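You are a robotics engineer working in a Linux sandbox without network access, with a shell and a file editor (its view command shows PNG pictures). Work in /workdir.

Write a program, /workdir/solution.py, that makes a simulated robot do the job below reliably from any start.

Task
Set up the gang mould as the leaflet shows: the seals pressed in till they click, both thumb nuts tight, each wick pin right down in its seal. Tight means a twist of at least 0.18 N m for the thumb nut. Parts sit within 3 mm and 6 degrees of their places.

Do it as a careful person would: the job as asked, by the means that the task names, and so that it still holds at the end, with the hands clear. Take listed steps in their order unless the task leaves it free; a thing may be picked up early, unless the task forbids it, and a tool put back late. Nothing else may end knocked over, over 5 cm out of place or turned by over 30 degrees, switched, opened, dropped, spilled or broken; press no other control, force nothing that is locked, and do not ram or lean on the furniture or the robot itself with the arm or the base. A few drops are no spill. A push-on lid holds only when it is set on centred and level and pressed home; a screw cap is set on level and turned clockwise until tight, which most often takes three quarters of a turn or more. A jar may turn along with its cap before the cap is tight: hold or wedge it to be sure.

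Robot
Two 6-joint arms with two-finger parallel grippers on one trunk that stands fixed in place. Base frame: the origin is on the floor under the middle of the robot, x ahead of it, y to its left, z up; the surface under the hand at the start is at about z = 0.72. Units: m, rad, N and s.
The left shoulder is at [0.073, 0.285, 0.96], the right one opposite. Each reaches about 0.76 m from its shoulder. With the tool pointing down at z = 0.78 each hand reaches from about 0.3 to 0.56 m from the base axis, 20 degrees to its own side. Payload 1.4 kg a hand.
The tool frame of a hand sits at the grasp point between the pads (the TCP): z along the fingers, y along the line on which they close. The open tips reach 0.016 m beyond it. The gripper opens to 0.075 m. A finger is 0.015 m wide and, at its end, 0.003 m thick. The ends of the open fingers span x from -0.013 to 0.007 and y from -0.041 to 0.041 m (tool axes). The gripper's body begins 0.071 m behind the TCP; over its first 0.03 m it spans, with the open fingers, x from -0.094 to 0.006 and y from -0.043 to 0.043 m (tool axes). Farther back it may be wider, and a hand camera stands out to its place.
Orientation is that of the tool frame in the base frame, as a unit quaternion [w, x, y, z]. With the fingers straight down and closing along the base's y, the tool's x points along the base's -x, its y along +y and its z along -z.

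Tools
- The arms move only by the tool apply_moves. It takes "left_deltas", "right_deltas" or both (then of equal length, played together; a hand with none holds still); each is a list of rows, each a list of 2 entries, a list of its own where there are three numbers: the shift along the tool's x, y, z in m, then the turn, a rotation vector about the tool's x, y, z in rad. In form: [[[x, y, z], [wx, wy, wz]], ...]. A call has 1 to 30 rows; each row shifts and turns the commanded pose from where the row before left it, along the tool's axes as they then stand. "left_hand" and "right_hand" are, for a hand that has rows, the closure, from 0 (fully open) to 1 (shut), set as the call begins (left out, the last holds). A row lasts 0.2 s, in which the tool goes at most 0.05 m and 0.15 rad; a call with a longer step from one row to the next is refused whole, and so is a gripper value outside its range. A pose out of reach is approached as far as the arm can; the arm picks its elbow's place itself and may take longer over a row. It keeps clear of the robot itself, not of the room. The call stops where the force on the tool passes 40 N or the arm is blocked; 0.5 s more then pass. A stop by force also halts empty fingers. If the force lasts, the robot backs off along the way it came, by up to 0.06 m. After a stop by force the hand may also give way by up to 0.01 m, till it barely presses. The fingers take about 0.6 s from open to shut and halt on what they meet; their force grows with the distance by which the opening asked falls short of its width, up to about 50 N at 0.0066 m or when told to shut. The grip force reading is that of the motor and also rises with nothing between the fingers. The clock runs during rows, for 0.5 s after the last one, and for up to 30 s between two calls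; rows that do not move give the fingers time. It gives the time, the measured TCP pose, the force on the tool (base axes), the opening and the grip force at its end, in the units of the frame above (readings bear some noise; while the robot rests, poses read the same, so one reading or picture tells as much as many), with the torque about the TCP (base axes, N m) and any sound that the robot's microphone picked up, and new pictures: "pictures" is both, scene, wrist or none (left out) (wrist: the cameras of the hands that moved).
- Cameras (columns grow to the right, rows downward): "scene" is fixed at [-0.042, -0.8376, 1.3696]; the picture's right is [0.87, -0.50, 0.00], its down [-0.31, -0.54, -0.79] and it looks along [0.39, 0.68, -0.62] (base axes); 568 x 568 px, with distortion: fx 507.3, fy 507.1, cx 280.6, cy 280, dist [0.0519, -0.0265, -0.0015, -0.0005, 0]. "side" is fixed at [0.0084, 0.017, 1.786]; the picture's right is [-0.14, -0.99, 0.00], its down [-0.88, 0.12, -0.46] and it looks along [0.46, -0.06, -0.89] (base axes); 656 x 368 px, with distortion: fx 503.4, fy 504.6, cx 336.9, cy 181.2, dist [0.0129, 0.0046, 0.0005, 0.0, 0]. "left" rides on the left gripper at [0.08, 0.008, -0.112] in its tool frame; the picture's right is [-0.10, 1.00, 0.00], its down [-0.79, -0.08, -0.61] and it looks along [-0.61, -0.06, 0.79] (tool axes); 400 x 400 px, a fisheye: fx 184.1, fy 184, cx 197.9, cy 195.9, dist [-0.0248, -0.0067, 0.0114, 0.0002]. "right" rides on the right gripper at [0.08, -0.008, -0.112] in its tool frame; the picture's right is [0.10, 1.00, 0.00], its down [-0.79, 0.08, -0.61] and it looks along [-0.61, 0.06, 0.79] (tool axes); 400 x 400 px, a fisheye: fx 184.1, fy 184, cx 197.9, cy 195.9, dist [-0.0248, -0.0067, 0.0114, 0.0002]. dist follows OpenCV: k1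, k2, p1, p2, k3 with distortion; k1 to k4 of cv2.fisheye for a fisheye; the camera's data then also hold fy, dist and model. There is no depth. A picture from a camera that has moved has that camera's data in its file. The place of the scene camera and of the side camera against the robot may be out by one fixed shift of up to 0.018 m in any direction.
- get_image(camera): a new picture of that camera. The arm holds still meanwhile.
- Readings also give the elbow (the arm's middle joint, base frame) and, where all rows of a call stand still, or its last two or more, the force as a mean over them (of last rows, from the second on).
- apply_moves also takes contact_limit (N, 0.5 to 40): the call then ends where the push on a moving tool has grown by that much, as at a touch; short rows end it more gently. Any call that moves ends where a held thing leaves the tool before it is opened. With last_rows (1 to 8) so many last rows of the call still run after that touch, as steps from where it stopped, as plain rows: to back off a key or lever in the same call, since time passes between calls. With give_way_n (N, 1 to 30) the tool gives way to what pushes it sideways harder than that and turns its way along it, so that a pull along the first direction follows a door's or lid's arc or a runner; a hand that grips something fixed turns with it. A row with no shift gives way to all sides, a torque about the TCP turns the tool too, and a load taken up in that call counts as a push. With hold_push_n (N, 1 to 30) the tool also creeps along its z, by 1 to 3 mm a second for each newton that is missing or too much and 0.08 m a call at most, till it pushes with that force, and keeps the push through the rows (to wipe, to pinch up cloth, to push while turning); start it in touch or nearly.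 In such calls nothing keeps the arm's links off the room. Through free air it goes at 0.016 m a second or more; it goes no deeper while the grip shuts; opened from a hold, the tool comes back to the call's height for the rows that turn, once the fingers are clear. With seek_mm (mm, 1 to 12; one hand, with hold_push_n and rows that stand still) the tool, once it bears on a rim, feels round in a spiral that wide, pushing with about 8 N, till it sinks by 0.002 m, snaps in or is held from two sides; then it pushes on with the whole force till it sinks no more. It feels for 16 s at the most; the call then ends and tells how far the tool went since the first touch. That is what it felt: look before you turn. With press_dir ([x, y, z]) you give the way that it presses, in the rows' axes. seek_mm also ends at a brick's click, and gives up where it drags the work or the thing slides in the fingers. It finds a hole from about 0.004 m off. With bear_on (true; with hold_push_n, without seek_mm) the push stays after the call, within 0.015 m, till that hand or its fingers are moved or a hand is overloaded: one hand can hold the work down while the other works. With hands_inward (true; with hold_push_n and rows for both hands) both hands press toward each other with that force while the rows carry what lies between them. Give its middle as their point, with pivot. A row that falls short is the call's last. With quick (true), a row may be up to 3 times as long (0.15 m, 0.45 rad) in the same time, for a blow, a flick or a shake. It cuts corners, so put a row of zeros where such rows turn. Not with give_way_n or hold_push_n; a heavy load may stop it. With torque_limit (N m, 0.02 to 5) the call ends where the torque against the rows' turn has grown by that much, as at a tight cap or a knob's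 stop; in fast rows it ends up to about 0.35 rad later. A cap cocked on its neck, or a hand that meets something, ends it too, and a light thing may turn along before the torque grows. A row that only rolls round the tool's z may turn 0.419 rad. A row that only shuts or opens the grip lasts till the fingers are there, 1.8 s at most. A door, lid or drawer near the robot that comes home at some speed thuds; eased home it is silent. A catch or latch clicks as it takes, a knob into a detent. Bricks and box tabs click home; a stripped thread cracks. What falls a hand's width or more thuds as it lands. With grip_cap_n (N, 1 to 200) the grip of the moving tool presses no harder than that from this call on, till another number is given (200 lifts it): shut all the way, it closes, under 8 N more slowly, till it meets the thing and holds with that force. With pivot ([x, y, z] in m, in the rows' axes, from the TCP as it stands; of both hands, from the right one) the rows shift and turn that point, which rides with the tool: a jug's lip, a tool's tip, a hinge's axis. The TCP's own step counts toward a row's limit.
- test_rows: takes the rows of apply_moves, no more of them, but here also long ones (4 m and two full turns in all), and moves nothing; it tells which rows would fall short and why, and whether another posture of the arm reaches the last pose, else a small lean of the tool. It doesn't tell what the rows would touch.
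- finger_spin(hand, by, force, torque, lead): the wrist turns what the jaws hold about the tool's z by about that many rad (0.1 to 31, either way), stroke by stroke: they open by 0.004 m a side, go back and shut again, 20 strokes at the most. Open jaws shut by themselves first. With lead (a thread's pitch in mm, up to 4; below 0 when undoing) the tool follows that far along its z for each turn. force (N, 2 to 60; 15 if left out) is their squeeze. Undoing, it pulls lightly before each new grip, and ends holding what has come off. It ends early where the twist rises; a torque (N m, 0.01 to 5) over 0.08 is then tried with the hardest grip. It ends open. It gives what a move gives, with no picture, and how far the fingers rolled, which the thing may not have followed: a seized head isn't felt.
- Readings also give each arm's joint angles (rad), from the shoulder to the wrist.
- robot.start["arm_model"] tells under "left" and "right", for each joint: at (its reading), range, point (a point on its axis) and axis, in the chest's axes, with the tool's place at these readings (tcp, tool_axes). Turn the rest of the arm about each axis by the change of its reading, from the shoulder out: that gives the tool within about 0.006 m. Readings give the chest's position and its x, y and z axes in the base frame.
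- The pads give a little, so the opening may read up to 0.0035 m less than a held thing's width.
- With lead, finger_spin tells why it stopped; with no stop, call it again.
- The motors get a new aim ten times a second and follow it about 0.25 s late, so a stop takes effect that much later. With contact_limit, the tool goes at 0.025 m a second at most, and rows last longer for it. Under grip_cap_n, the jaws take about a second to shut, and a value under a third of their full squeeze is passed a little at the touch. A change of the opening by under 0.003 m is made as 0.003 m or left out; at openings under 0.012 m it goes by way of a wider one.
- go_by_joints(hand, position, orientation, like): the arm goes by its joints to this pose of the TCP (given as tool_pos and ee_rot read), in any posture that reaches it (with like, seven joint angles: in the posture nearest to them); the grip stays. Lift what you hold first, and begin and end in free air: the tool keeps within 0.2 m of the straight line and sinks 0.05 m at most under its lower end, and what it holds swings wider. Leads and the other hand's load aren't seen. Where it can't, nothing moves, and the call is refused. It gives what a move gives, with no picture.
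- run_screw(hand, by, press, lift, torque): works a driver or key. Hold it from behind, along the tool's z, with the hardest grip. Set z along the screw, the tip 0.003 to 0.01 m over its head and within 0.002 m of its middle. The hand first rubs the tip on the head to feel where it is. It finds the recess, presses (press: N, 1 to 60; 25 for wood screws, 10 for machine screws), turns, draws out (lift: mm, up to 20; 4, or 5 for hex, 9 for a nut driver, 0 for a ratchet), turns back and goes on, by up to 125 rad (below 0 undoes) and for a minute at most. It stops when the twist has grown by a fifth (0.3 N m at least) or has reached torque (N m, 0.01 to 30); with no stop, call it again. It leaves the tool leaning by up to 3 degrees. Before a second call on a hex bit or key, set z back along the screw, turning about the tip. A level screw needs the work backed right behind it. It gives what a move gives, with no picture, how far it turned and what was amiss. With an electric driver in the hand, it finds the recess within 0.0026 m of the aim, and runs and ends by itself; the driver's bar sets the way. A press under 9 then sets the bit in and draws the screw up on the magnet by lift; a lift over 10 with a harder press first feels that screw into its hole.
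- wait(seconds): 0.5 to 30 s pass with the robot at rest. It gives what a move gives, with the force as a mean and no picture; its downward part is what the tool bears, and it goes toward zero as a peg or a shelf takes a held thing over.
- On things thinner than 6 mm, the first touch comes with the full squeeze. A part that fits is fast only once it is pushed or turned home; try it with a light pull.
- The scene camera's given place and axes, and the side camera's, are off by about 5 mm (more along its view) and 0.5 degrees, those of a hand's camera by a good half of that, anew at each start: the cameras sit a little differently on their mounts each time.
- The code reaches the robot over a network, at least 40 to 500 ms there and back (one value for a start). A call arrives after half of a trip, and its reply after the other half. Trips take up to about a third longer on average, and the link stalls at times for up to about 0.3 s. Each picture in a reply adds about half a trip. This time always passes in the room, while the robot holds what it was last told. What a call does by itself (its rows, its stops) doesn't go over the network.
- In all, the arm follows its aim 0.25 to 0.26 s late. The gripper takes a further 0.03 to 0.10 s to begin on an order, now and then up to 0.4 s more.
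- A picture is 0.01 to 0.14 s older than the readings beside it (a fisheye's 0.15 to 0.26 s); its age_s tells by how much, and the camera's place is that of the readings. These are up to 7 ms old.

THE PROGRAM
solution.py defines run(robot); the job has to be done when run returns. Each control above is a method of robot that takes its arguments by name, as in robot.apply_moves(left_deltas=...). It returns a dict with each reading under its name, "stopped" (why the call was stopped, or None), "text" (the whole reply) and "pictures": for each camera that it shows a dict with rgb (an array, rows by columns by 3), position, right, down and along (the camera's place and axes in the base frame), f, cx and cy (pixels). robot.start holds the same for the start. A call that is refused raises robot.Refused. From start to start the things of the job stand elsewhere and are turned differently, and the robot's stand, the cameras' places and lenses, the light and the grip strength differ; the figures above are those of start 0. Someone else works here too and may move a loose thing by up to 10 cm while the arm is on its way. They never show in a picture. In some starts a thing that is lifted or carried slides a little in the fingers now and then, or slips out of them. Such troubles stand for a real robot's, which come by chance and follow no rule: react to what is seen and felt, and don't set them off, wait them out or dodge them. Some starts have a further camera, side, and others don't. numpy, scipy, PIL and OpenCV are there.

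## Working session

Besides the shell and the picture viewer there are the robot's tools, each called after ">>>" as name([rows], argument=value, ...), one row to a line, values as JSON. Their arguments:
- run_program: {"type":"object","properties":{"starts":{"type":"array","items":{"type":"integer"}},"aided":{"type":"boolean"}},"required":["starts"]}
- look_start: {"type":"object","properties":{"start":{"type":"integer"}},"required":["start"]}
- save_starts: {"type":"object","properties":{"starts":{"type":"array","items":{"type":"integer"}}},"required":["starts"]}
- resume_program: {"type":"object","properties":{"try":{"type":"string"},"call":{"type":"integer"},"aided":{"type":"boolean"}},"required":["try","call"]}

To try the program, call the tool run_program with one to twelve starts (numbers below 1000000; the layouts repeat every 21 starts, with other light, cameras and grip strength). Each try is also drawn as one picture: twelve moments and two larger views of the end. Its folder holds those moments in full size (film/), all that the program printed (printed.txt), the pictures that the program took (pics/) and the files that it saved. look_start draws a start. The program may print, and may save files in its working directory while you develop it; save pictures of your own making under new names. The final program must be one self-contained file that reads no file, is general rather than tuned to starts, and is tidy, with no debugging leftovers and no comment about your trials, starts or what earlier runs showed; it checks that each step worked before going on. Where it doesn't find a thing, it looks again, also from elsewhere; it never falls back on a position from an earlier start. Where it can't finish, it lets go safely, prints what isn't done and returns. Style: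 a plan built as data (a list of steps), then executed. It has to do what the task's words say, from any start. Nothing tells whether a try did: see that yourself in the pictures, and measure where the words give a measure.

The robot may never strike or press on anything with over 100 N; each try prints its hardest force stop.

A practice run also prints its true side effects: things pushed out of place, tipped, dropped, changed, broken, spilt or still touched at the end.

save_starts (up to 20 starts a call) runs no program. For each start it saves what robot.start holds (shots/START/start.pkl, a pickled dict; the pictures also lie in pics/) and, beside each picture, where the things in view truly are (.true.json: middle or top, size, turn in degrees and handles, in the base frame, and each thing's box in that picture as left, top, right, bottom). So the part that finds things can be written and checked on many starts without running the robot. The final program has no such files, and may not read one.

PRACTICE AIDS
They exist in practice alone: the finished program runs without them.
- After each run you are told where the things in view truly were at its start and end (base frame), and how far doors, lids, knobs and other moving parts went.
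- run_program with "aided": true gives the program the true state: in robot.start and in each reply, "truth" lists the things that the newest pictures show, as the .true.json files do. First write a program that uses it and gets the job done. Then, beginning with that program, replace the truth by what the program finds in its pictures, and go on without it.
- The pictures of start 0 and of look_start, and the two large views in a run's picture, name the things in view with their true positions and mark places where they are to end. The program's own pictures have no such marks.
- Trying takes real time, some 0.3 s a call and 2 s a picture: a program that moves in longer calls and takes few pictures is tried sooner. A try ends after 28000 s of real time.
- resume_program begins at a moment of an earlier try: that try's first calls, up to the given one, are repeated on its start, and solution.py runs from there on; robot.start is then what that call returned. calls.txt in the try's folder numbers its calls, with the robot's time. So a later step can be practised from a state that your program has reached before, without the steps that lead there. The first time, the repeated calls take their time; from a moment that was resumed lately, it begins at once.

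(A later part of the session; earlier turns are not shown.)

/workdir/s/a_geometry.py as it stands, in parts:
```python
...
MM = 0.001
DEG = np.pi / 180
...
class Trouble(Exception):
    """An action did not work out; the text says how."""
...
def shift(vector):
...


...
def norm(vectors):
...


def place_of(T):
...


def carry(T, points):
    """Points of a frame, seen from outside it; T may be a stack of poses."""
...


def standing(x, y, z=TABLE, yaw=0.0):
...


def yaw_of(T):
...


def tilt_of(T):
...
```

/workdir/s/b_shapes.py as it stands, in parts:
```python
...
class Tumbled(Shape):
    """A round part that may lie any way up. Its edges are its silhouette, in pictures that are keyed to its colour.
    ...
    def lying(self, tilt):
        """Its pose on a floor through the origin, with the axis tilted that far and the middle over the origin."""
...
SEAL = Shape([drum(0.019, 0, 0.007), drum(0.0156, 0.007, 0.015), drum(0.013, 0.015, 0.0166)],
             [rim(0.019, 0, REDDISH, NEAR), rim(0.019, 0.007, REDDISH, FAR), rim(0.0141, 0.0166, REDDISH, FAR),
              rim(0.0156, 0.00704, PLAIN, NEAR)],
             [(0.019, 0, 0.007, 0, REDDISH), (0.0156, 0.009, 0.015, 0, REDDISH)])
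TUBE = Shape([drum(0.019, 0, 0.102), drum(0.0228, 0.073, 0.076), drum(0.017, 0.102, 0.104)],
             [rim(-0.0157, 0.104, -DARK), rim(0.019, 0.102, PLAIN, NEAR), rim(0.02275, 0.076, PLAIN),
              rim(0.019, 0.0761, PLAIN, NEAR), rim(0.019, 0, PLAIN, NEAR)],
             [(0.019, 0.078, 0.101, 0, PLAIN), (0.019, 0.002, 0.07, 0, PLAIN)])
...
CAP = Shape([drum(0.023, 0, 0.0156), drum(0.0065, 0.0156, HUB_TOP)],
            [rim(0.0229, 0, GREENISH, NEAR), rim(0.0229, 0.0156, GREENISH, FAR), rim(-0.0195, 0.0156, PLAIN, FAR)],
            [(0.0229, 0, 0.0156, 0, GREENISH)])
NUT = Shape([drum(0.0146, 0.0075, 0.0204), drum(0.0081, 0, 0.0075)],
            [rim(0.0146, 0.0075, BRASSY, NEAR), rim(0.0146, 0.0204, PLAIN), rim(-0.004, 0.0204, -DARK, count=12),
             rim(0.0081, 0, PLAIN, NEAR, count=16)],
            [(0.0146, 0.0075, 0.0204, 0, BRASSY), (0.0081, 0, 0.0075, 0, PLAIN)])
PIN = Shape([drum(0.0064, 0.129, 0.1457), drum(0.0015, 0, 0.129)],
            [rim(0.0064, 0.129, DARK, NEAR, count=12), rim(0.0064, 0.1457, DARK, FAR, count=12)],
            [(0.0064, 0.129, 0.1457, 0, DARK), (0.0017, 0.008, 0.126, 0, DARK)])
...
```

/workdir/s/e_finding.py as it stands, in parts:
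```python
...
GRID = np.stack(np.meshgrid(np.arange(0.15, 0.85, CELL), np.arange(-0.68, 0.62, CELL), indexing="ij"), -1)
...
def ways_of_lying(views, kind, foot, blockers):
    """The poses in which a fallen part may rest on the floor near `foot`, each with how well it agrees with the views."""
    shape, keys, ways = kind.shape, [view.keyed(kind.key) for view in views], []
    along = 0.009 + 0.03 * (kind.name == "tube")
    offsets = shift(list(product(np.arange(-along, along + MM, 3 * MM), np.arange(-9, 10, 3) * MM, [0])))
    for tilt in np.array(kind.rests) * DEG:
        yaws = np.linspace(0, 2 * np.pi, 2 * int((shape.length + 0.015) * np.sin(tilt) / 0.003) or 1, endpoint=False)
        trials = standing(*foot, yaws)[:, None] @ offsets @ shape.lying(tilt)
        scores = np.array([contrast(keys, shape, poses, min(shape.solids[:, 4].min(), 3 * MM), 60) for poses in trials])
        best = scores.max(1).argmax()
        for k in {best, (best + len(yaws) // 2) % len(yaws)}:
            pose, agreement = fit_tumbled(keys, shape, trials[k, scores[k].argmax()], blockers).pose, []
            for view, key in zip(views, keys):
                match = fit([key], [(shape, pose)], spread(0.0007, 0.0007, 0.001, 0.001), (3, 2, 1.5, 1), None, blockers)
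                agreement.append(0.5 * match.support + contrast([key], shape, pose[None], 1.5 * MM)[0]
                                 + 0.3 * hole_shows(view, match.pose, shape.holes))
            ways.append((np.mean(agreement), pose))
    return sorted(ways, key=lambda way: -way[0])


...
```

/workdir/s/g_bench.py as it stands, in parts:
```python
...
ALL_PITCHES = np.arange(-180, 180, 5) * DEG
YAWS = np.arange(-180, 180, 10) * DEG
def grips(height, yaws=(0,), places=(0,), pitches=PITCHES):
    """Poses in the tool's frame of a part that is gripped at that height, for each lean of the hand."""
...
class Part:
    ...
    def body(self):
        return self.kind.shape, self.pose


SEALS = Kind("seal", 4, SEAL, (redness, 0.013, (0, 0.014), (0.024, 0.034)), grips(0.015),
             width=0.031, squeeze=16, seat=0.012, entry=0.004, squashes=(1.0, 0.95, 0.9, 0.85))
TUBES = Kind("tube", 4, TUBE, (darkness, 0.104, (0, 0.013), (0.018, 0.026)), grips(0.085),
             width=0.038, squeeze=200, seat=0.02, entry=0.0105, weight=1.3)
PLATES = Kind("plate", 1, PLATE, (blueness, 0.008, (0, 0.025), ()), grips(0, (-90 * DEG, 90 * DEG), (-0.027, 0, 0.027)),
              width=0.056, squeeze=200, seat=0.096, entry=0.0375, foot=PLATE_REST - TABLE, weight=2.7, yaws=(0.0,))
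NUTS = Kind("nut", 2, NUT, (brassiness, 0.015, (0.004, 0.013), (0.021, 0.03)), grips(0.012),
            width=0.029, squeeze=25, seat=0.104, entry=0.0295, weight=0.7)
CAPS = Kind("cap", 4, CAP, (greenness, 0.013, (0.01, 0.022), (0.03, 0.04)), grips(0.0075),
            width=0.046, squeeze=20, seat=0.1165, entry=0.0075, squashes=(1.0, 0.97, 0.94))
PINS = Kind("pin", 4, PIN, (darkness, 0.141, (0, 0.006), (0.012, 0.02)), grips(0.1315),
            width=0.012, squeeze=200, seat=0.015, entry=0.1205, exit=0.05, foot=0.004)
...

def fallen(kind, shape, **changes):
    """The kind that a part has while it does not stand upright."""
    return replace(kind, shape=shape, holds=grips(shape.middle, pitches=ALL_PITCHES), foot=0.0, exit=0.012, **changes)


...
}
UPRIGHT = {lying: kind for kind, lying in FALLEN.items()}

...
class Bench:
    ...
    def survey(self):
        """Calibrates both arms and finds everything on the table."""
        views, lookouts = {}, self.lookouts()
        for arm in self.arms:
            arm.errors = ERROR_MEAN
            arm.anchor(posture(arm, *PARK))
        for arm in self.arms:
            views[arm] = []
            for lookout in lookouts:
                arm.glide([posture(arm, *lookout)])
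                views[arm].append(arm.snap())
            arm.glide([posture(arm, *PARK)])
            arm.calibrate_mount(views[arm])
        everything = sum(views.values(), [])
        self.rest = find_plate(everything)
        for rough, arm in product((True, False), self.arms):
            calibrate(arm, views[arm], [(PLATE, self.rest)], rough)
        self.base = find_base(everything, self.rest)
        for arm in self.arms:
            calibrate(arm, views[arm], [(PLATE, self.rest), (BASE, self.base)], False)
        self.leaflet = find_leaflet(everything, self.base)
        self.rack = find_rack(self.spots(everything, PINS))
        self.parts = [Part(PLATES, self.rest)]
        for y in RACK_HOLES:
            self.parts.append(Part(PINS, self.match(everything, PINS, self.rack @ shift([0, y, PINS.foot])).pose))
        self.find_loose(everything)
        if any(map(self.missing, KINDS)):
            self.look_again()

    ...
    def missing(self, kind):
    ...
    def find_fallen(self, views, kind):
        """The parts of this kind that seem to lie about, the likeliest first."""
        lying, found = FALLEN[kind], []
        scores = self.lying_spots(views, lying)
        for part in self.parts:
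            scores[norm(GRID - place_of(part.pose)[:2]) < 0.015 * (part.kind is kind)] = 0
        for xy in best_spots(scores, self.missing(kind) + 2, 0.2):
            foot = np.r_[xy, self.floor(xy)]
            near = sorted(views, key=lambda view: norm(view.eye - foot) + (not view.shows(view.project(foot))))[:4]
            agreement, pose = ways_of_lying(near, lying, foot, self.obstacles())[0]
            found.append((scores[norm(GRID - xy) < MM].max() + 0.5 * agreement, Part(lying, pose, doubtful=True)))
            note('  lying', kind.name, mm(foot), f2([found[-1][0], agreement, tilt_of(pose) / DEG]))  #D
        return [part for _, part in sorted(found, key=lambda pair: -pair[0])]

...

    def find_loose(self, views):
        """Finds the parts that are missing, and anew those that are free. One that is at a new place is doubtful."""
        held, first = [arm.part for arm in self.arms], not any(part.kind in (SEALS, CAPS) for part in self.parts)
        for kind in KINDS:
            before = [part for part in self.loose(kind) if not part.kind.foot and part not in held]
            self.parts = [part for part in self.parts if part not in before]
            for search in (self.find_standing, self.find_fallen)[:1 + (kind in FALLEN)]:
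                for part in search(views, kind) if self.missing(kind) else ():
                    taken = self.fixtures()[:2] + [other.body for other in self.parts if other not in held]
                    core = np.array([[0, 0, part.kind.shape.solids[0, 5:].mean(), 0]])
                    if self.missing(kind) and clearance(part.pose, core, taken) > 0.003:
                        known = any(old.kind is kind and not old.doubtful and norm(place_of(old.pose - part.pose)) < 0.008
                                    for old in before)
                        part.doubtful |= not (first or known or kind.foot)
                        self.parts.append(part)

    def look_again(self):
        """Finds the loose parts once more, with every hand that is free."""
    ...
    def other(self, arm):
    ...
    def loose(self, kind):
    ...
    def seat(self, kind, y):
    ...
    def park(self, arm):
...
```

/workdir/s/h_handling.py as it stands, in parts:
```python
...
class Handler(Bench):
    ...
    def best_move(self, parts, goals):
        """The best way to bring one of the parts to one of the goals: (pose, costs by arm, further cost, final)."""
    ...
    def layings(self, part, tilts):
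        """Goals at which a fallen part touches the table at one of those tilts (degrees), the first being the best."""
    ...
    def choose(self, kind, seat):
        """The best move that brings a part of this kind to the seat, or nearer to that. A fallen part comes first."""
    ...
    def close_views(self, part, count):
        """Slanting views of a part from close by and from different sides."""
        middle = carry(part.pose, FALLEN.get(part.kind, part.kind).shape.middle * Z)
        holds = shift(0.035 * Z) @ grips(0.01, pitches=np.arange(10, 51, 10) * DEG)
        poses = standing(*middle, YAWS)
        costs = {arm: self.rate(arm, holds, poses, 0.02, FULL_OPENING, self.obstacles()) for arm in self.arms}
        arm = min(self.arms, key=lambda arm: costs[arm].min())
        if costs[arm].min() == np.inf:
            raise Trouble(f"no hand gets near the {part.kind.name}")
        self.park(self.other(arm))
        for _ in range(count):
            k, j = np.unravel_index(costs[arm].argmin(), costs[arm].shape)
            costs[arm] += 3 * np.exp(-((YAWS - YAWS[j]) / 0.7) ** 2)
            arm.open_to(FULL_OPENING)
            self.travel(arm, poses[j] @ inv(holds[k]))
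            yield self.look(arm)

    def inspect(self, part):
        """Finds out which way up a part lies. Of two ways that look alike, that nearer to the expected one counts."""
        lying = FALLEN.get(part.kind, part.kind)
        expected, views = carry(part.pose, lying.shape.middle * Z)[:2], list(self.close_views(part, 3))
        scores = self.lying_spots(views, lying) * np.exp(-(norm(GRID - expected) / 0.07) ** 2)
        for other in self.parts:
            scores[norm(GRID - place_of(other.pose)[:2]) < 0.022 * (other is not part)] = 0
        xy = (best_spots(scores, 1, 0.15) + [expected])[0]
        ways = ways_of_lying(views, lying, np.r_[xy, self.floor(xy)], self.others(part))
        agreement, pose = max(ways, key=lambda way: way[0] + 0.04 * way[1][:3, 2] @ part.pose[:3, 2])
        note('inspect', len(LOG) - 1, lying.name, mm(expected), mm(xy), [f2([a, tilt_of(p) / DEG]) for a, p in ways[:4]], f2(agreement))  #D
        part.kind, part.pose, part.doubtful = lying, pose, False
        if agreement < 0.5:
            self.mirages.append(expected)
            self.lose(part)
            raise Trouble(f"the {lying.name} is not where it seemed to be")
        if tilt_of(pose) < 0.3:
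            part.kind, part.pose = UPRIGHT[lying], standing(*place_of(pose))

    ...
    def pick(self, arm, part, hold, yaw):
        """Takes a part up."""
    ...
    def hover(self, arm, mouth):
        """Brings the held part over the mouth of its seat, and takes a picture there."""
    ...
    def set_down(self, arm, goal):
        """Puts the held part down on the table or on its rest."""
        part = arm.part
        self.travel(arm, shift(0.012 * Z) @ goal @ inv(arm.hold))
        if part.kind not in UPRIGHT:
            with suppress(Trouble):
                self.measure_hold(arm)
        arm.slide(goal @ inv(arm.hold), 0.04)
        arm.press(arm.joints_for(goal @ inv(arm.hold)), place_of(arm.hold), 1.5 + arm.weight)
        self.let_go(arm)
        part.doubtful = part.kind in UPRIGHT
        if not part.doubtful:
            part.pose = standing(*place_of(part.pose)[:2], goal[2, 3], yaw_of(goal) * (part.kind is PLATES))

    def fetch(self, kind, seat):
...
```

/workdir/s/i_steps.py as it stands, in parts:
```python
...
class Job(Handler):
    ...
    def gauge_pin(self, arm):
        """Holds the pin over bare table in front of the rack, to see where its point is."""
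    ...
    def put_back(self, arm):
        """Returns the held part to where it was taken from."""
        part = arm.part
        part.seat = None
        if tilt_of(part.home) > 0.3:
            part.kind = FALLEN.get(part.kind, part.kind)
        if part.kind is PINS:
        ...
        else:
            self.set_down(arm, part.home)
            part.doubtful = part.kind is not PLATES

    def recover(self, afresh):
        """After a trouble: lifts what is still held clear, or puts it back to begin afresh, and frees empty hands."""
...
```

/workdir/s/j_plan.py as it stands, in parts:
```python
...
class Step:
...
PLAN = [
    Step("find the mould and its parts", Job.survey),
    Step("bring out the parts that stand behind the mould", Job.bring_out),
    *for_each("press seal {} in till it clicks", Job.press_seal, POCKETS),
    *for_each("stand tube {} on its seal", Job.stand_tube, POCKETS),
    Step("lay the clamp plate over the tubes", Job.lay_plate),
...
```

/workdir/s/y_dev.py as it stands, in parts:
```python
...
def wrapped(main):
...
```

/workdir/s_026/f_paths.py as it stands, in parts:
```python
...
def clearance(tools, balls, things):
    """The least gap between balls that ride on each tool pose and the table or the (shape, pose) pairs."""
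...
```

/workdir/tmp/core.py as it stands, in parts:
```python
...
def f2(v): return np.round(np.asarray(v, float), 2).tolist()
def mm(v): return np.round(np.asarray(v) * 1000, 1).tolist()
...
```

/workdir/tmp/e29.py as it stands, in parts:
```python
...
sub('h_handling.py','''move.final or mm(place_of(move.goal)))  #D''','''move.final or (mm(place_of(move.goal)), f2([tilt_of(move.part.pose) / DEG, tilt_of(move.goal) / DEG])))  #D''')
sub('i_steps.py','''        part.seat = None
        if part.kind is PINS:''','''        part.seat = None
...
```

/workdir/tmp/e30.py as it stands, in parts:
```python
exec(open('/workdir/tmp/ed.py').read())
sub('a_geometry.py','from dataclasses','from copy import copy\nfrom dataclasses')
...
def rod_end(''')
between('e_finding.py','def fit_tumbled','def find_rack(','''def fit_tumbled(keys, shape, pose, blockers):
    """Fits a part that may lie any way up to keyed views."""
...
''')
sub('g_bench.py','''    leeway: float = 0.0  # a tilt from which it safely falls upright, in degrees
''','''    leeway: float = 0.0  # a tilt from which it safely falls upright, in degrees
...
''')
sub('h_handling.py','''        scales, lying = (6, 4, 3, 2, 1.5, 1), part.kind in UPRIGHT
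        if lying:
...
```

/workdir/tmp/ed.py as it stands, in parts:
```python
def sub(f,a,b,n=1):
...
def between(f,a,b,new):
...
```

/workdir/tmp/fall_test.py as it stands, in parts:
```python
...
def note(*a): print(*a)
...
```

```bash
cd /workdir; cat > tmp/e31.py <<'EOF'
exec(open('/workdir/tmp/ed.py').read())
between('g_bench.py','def fallen(kind','UPRIGHT = ','''def fallen(kind, shape, pitches=ALL_PITCHES, **changes):
    """The kind that a part has while it does not stand upright."""
    return replace(kind, shape=shape, holds=grips(shape.middle, pitches=pitches), foot=0.0, exit=0.012, **changes)


FALLEN = {
    SEALS: fallen(SEALS, Tumbled(SEAL, 0.005, [(0.008, 1, 0.002)]),
                  key=redness, rests=(113, 0, 90, 180), leeway=35, width=0.036),
    TUBES: fallen(TUBES, Tumbled(TUBE, 0.09), np.arange(-65, 121, 5) * DEG,
                  key=greyness, rests=(87, 0, 180), leeway=8, spot=(greyness, 0.022, (0, 0.015), (0.032, 0.042))),
    NUTS: fallen(NUTS, Tumbled(NUT, 0.013, [(0.0204, 1, 0.0036), (0, -1, 0.0036)]),
                 key=brassiness, rests=(90, 0, 49, 180), leeway=18),
    CAPS: fallen(CAPS, Tumbled(CAP, 0.0075, [(0.017, 1, 0.0035), (0.009, -1, 0.002)]),
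                 key=greenness, rests=(90, 0, 180), leeway=35),
    PINS: fallen(PINS, Tumbled(PIN, 0.135),
                 key=greyness, rests=(88, 75, 100), spot=(darkness, 0.008, (0, 0.006), (0.014, 0.022))),
}
TWO_FACED = (SEALS, NUTS, CAPS)  # from afar these look the same upside down
''')
sub('g_bench.py','''    def find_loose(self, views):
        """Finds the parts that are missing, and anew those that are free. One that is at a new place is doubtful."""
        held, first = [arm.part for arm in self.arms], not any(part.kind in (SEALS, CAPS) for part in self.parts)
''','''    def find_loose(self, views, as_laid_out=False):
        """Finds the parts that are missing, and anew those that are free. One that is at a new place is doubtful."""
        held = [arm.part for arm in self.arms]
''')
sub('g_bench.py','part.doubtful |= not (first or known or kind.foot)','part.doubtful |= kind in TWO_FACED and not (as_laid_out or known)')
sub('g_bench.py','self.find_loose(everything)','self.find_loose(everything, as_laid_out=True)')
sub('i_steps.py','part.doubtful = part.kind is not PLATES','part.doubtful |= part.kind in TWO_FACED')
sub('e_finding.py','''    along = 0.009 + 0.03 * (kind.name == "tube")
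    offsets = shift(list(product(np.arange(-along, along + MM, 3 * MM), np.arange(-9, 10, 3) * MM, [0])))
''','''    along = np.arange(-9, 82 if kind.name == "tube" else 10, 3) * MM
    offsets = shift(list(product(along, np.arange(-9, 10, 3) * MM, [0])))
''')
sub('h_handling.py','''        part.doubtful = part.kind in UPRIGHT
        if not part.doubtful:
            part.pose = standing(*place_of(part.pose)[:2], goal[2, 3], yaw_of(goal) * (part.kind is PLATES))
''','''        if part.kind is FALLEN[TUBES] and tilt_of(goal) < 0.3:
            part.kind = TUBES
        part.doubtful = part.kind in UPRIGHT
        if not part.doubtful:
            part.pose = standing(*place_of(part.pose)[:2], goal[2, 3], yaw_of(goal) * (part.kind is PLATES))
''')
sub('h_handling.py','''        middle = carry(part.pose, FALLEN.get(part.kind, part.kind).shape.middle * Z)
        holds = shift(0.035 * Z) @ grips(0.01, pitches=np.arange(10, 51, 10) * DEG)
        poses = standing(*middle, YAWS)
''','''        holds = shift(0.035 * Z) @ grips(0.01, pitches=np.arange(0, 51, 10) * DEG)
        poses = standing(*part.middle, YAWS)
''')
sub('h_handling.py','carry(part.pose, lying.shape.middle * Z)[:2], list(','part.middle[:2], list(')
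sub('g_bench.py','''        return self.kind.shape, self.pose
''','''        return self.kind.shape, self.pose

    @property
    def middle(self):
        return carry(self.pose, self.kind.shape.solids[0, 5:].mean() * Z)
''')
sub('g_bench.py','''                    core = np.array([[0, 0, part.kind.shape.solids[0, 5:].mean(), 0]])
                    if self.missing(kind) and clearance(part.pose, core, taken) > 0.003:''','''                    if self.missing(kind) and clearance(shift(part.middle), np.zeros((1, 4)), taken) > 0.003:''')
sub('g_bench.py','scores[norm(GRID - place_of(part.pose)[:2]) < 0.015 * (part.kind is kind)] = 0','scores[norm(GRID - part.middle[:2]) < 0.015 * (part.kind is kind)] = 0')
sub('h_handling.py','scores[norm(GRID - place_of(other.pose)[:2]) < 0.022 * (other is not part)] = 0','scores[norm(GRID - other.middle[:2]) < 0.022 * (other is not part and other.kind.name == lying.name)] = 0')
EOF
python tmp/e31.py; cat > x/exp_turn.py <<'EOF'
def do(job, move, kind=None):
    note('move', move.part.kind.name, move.arm.side, f2([move.cost, np.arctan2(-move.hold[0, 2], -move.hold[2, 2]) / DEG, tilt_of(move.part.pose) / DEG, tilt_of(move.goal) / DEG]), mm(place_of(move.goal)))
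    if move.cost == np.inf: raise Trouble('inf')
    k = move.part.kind
    if kind: move.part.kind = kind
    job.pick(move.arm, move.part, move.hold, move.yaw); move.part.kind = k; job.set_down(move.arm, move.goal)
def over(job, kind):
    rng = np.random.default_rng(int(job.robot.start['right_tool_pos'][0] * 1e4))
    try:
        part = min(job.loose(kind), key=lambda p: norm(place_of(p.pose)[:2] - [0.42, 0])); k = FALLEN[kind]
        part.kind = k
        if kind in TWO_FACED:
            flip = job.layings(part, (180, 165, 150))
            last = {arm: np.min([c[arm].min(1) + f for _, c, f, _ in flip], 0) for arm in job.arms}
            goals = [(p, c, f + min((c[a].min(1) + last[a]).min() for a in job.arms), False) for p, c, f, _ in job.layings(part, (90, 84))]
            do(job, job.best_move([part], goals)); job.inspect(part)
            if part.kind is k and tilt_of(part.pose) < 2.6: do(job, job.best_move([part], flip))
        else:
            k.exit = kind.exit
            ok = np.where((np.arctan2(-k.holds[:, 0, 2], -k.holds[:, 2, 2]) > -.2) & (np.arctan2(-k.holds[:, 0, 2], -k.holds[:, 2, 2]) < 1.2), 0, np.inf)[:, None]
            goals = [(p, {a: c[a] + ok for a in c}, f + rng.uniform(0, 3), False) for p, c, f, _ in job.layings(part, (88, 80))]
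            move = job.best_move([part], goals); k.exit = 0.012
            do(job, move, kind)
        for a in job.arms: job.park(a)
        job.parts.remove(part); job.look_again()
        for _ in range(5):
            move = job.choose(kind, job.seat(kind, 0.027))
            if move.part.kind is kind: break
            if move.final:
                note('final', f2([move.cost])); job.pick(move.arm, move.part, move.hold, move.yaw); move.part.kind = kind
                job.gauge_pin(move.arm); job.hover(move.arm, shift(PINS.entry * Z) @ move.goal); job.put_back(move.arm); break
            do(job, move)
        note('DONE', kind.name)
    except Trouble as t:
        note('TROUBLE', kind.name, t)
        job.recover(False)
PLAN[1:] = [Step('turn', over, (kind,)) for kind in (TUBES, SEALS, NUTS, CAPS, PINS)]
run = wrapped(run)
EOF
./build.sh x/exp_turn.py; python tmp/fall_test.py 025_start9:tube 023_start107:tube:307; python - <<'EOF'
exec(open('/workdir/tmp/core.py').read())
h=grips(0.1,pitches=np.array([30*DEG])); print(np.arctan2(-h[:,0,2],-h[:,2,2])/DEG)
EOF
```

```text
2189 solution.py
025_start9 tube 2
  lying tube [436.0, 240.0, 720.0] [1.11, 0.81, 85.17]
  lying tube [376.0, 220.0, 720.0] [1.03, 0.83, 85.58]
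  lying tube [612.0, -226.0, 720.0] [0.81, 0.79, 87.03]
  lying tube [270.0, -82.0, 720.0] [0.64, 0.53, 178.75]
7 s
023_start107 tube 0
  lying tube [692.0, 364.0, 720.0] [1.09, 0.99, 87.94]
  lying tube [742.0, 380.0, 720.0] [1.05, 1.0, 87.69]
5 s
[30.]
```

>>> run_program(starts=[10,2,3,28])

```text
start 10: the program ran to its end; ended at 1389 s after 495 calls; force stops 0; side effects: none; picture: runs/027_start10/film.png
truly, at the start (base frame, m): mould tube middle [0.354, -0.032, 0.772], turned 93.0 degrees; centring cap middle [0.465, -0.401, 0.729], turned 177.0 degrees; wick pin middle [0.659, -0.316, 0.797], turned -90.0 degrees; mould tube middle [0.529, 0.338, 0.772], turned 36.0 degrees; centring cap middle [0.354, -0.102, 0.729], turned -27.0 degrees; wick pin middle [0.659, -0.362, 0.797], turned -90.0 degrees; mould tube middle [0.647, 0.321, 0.772], turned -2.0 degrees; centring cap middle [0.466, -0.313, 0.729], turned 128.0 degrees; wick pin middle [0.66, -0.407, 0.797], turned -90.0 degrees; mould tube middle [0.637, 0.155, 0.772], turned -143.0 degrees; centring cap middle [0.446, -0.518, 0.729], turned -41.0 degrees; wick pin middle [0.661, -0.454, 0.797], turned -90.0 degrees; clamp plate middle [0.44, -0.085, 0.736], turned -90.0 degrees; tip seal middle [0.406, 0.118, 0.729], turned -67.0 degrees; tip seal middle [0.386, 0.276, 0.729], turned -130.0 degrees; tip seal middle [0.507, 0.154, 0.729], turned -84.0 degrees
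truly, at the end (base frame, m): mould tube middle [0.355, 0.007, 0.772], turned 55.0 degrees; centring cap middle [0.465, -0.401, 0.729], turned 177.0 degrees; wick pin middle [0.305, 0.169, 0.719], turned -117.0 degrees; mould tube middle [0.529, 0.338, 0.772], turned 36.0 degrees; centring cap middle [0.362, -0.127, 0.729], turned -27.0 degrees; wick pin middle [0.659, -0.362, 0.797], turned -90.0 degrees; mould tube middle [0.647, 0.321, 0.772], turned -2.0 degrees; centring cap middle [0.466, -0.313, 0.729], turned 128.0 degrees; wick pin middle [0.66, -0.407, 0.797], turned -90.0 degrees; mould tube middle [0.637, 0.155, 0.772], turned -143.0 degrees; centring cap middle [0.446, -0.518, 0.729], turned -41.0 degrees; wick pin middle [0.661, -0.454, 0.797], turned -90.0 degrees; clamp plate middle [0.44, -0.085, 0.736], turned -90.0 degrees; tip seal middle [0.363, -0.309, 0.729], turned -26.0 degrees; tip seal middle [0.399, 0.219, 0.729], turned -122.0 degrees; tip seal middle [0.507, 0.154, 0.729], turned -84.0 degrees

start 2: the program ran to its end; ended at 1047 s after 420 calls; force stops 0; side effects: gm guide1 on the floor; picture: runs/027_start2/film.png
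truly, at the start (base frame, m): mould tube middle [0.487, 0.451, 0.772], turned -102.0 degrees; centring cap middle [0.321, -0.049, 0.729], turned 83.0 degrees; wick pin middle [0.609, -0.216, 0.797], turned -90.0 degrees; mould tube middle [0.622, 0.249, 0.772], turned 61.0 degrees; centring cap middle [0.387, -0.374, 0.729], turned 105.0 degrees; wick pin middle [0.609, -0.262, 0.797], turned -90.0 degrees; mould tube middle [0.34, 0.42, 0.772], turned -29.0 degrees; centring cap middle [0.382, -0.197, 0.729], turned -160.0 degrees; wick pin middle [0.61, -0.307, 0.797], turned -90.0 degrees; mould tube middle [0.63, 0.389, 0.772], turned -48.0 degrees; centring cap middle [0.536, -0.41, 0.729], turned -87.0 degrees; wick pin middle [0.611, -0.354, 0.797], turned -90.0 degrees; clamp plate middle [0.39, 0.015, 0.736], turned -90.0 degrees; tip seal middle [0.32, 0.188, 0.729], turned -23.0 degrees; tip seal middle [0.328, 0.274, 0.729], turned -129.0 degrees; tip seal middle [0.524, 0.249, 0.729], turned -99.0 degrees
truly, at the end (base frame, m): mould tube middle [0.487, 0.451, 0.772], turned -102.0 degrees; centring cap middle [0.286, 0.03, 0.009], turned 7.0 degrees; wick pin middle [0.262, -0.088, 0.72], turned -58.0 degrees; mould tube middle [0.322, -0.257, 0.772], turned -14.0 degrees; centring cap middle [0.387, -0.374, 0.729], turned 105.0 degrees; wick pin middle [0.609, -0.262, 0.797], turned -90.0 degrees; mould tube middle [0.34, 0.42, 0.772], turned -29.0 degrees; centring cap middle [0.382, -0.197, 0.729], turned -160.0 degrees; wick pin middle [0.61, -0.307, 0.797], turned -90.0 degrees; mould tube middle [0.63, 0.389, 0.772], turned -48.0 degrees; centring cap middle [0.536, -0.41, 0.729], turned -87.0 degrees; wick pin middle [0.611, -0.354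, 0.797], turned -89.0 degrees; clamp plate middle [0.39, 0.015, 0.736], turned -90.0 degrees; tip seal middle [0.305, 0.011, 0.729], turned -6.0 degrees; tip seal middle [0.328, 0.274, 0.729], turned -129.0 degrees; tip seal middle [0.524, 0.249, 0.729], turned -99.0 degrees

start 3: the program ran to its end; ended at 1070 s after 444 calls; force stops 0; side effects: gm pin1 is still touched; picture: runs/027_start3/film.png
truly, at the start (base frame, m): mould tube middle [0.255, -0.058, 0.772], turned 13.0 degrees; centring cap middle [0.264, -0.21, 0.729], turned -34.0 degrees; wick pin middle [0.559, -0.216, 0.797], turned -90.0 degrees; mould tube middle [0.671, 0.365, 0.772], turned -179.0 degrees; centring cap middle [0.341, -0.368, 0.729], turned -101.0 degrees; wick pin middle [0.559, -0.262, 0.797], turned -90.0 degrees; mould tube middle [0.323, 0.431, 0.772], turned -46.0 degrees; centring cap middle [0.386, -0.196, 0.729], turned 65.0 degrees; wick pin middle [0.56, -0.307, 0.797], turned -90.0 degrees; mould tube middle [0.503, 0.385, 0.772], turned 27.0 degrees; centring cap middle [0.415, -0.327, 0.729], turned -86.0 degrees; wick pin middle [0.561, -0.354, 0.797], turned -90.0 degrees; clamp plate middle [0.34, 0.015, 0.736], turned -90.0 degrees; tip seal middle [0.293, 0.241, 0.729], turned -114.0 degrees; tip seal middle [0.29, 0.357, 0.729], turned -66.0 degrees; tip seal middle [0.471, 0.303, 0.729], turned -99.0 degrees
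truly, at the end (base frame, m): mould tube middle [0.444, -0.241, 0.772], turned -92.0 degrees; centring cap middle [0.264, -0.21, 0.729], turned -34.0 degrees; wick pin middle [0.229, -0.353, 0.912], turned -87.0 degrees; mould tube middle [0.671, 0.365, 0.772], turned -179.0 degrees; centring cap middle [0.337, -0.371, 0.729], turned -101.0 degrees; wick pin middle [0.559, -0.262, 0.797], turned -90.0 degrees; mould tube middle [0.323, 0.431, 0.772], turned -46.0 degrees; centring cap middle [0.376, -0.193, 0.729], turned -176.0 degrees; wick pin middle [0.56, -0.307, 0.797], turned -90.0 degrees; mould tube middle [0.503, 0.385, 0.772], turned 27.0 degrees; centring cap middle [0.42, -0.325, 0.729], turned -85.0 degrees; wick pin middle [0.561, -0.354, 0.797], turned -90.0 degrees; clamp plate middle [0.34, 0.015, 0.736], turned -90.0 degrees; tip seal middle [0.315, 0.25, 0.729], turned -49.0 degrees; tip seal middle [0.29, 0.357, 0.729], turned -66.0 degrees; tip seal middle [0.471, 0.303, 0.729], turned -99.0 degrees
Could not yet turn: the right hand cannot reach.
Could not yet turn: the right hand cannot reach.
Could not yet turn: the right hand cannot reach.
Could not yet turn: the right hand cannot reach.
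Could not yet turn: the right hand cannot reach.
Could not yet turn: the right hand cannot reach.
Could not yet turn: the right hand cannot reach.
Could not yet turn: the right hand cannot reach.
Could not yet turn: the right hand cannot reach.
Could not yet turn: the right hand cannot reach.
Stopping: could not turn. Not done: turn.

start 28: the program ran to its end; ended at 1603 s after 536 calls; force stops 1, the hardest at 40 N; side effects: none; picture: runs/027_start28/film.png
truly, at the start (base frame, m): mould tube middle [0.338, 0.165, 0.772], turned -9.0 degrees; centring cap middle [0.693, -0.425, 0.729], turned -2.0 degrees; wick pin middle [0.559, -0.366, 0.797], turned -90.0 degrees; mould tube middle [0.515, 0.102, 0.772], turned 178.0 degrees; centring cap middle [0.29, -0.46, 0.729], turned -66.0 degrees; wick pin middle [0.559, -0.412, 0.797], turned -90.0 degrees; mould tube middle [0.512, 0.204, 0.772], turned 42.0 degrees; centring cap middle [0.403, -0.399, 0.729], turned 177.0 degrees; wick pin middle [0.56, -0.457, 0.797], turned -90.0 degrees; mould tube middle [0.734, 0.166, 0.772], turned 91.0 degrees; centring cap middle [0.441, -0.541, 0.729], turned 176.0 degrees; wick pin middle [0.561, -0.504, 0.797], turned -90.0 degrees; clamp plate middle [0.34, -0.135, 0.736], turned -90.0 degrees; tip seal middle [0.295, 0.098, 0.729], turned -22.0 degrees; tip seal middle [0.399, 0.318, 0.729], turned -179.0 degrees; tip seal middle [0.416, 0.116, 0.729], turned -78.0 degrees
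truly, at the end (base frame, m): mould tube middle [0.338, 0.165, 0.772], turned -9.0 degrees; centring cap middle [0.693, -0.425, 0.729], turned -2.0 degrees; wick pin middle [0.25, 0.221, 0.724], turned -157.0 degrees; mould tube middle [0.398, 0.234, 0.772], turned 96.0 degrees; centring cap middle [0.29, -0.46, 0.729], turned -66.0 degrees; wick pin middle [0.559, -0.412, 0.797], turned -90.0 degrees; mould tube middle [0.512, 0.204, 0.772], turned 42.0 degrees; centring cap middle [0.451, 0.286, 0.729], turned 118.0 degrees; wick pin middle [0.56, -0.457, 0.797], turned -90.0 degrees; mould tube middle [0.734, 0.166, 0.772], turned 91.0 degrees; centring cap middle [0.449, -0.536, 0.729], turned 178.0 degrees; wick pin middle [0.561, -0.504, 0.797], turned -90.0 degrees; clamp plate middle [0.34, -0.136, 0.736], turned -90.0 degrees; tip seal middle [0.295, 0.098, 0.729], turned -22.0 degrees; tip seal middle [0.399, 0.318, 0.729], turned -179.0 degrees; tip seal middle [0.435, 0.162, 0.729], turned 117.0 degrees
```

```bash
cd /workdir && ls && wc -l s/*.py && cat x/exp_turn.py && ls runs | tail -8
```

```text
build.sh
ckpt
pics
runs
s
s_021
s_023
s_026
shots
solution.py
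src
start0
tmp
x
   161 s/a_geometry.py
   206 s/b_shapes.py
   201 s/c_vision.py
   228 s/d_arm.py
   199 s/e_finding.py
    91 s/f_paths.py
   312 s/g_bench.py
   359 s/h_handling.py
   285 s/i_steps.py
    54 s/j_plan.py
    55 s/y_dev.py
  2151 total
def do(job, move, kind=None):
    note('move', move.part.kind.name, move.arm.side, f2([move.cost, np.arctan2(-move.hold[0, 2], -move.hold[2, 2]) / DEG, tilt_of(move.part.pose) / DEG, tilt_of(move.goal) / DEG]), mm(place_of(move.goal)))
    if move.cost == np.inf: raise Trouble('inf')
    k = move.part.kind
    if kind: move.part.kind = kind
    job.pick(move.arm, move.part, move.hold, move.yaw); move.part.kind = k; job.set_down(move.arm, move.goal)
def over(job, kind):
    rng = np.random.default_rng(int(job.robot.start['right_tool_pos'][0] * 1e4))
    try:
        part = min(job.loose(kind), key=lambda p: norm(place_of(p.pose)[:2] - [0.42, 0])); k = FALLEN[kind]
        part.kind = k
        if kind in TWO_FACED:
            flip = job.layings(part, (180, 165, 150))
            last = {arm: np.min([c[arm].min(1) + f for _, c, f, _ in flip], 0) for arm in job.arms}
            goals = [(p, c, f + min((c[a].min(1) + last[a]).min() for a in job.arms), False) for p, c, f, _ in job.layings(part, (90, 84))]
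            do(job, job.best_move([part], goals)); job.inspect(part)
            if part.kind is k and tilt_of(part.pose) < 2.6: do(job, job.best_move([part], flip))
        else:
            k.exit = kind.exit
            ok = np.where((np.arctan2(-k.holds[:, 0, 2], -k.holds[:, 2, 2]) > -.2) & (np.arctan2(-k.holds[:, 0, 2], -k.holds[:, 2, 2]) < 1.2), 0, np.inf)[:, None]
            goals = [(p, {a: c[a] + ok for a in c}, f + rng.uniform(0, 3), False) for p, c, f, _ in job.layings(part, (88, 80))]
            move = job.best_move([part], goals); k.exit = 0.012
            do(job, move, kind)
        for a in job.arms: job.park(a)
        job.parts.remove(part); job.look_again()
        for _ in range(5):
            move = job.choose(kind, job.seat(kind, 0.027))
            if move.part.kind is kind: break
            if move.final:
                note('final', f2([move.cost])); job.pick(move.arm, move.part, move.hold, move.yaw); move.part.kind = kind
                job.gauge_pin(move.arm); job.hover(move.arm, shift(PINS.entry * Z) @ move.goal); job.put_back(move.arm); break
            do(job, move)
        note('DONE', kind.name)
    except Trouble as t:
        note('TROUBLE', kind.name, t)
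        job.recover(False)
PLAN[1:] = [Step('turn', over, (kind,)) for kind in (TUBES, SEALS, NUTS, CAPS, PINS)]
run = wrapped(run)
025_start9
026_start10
026_start2
026_start9
027_start10
027_start2
027_start28
027_start3
```

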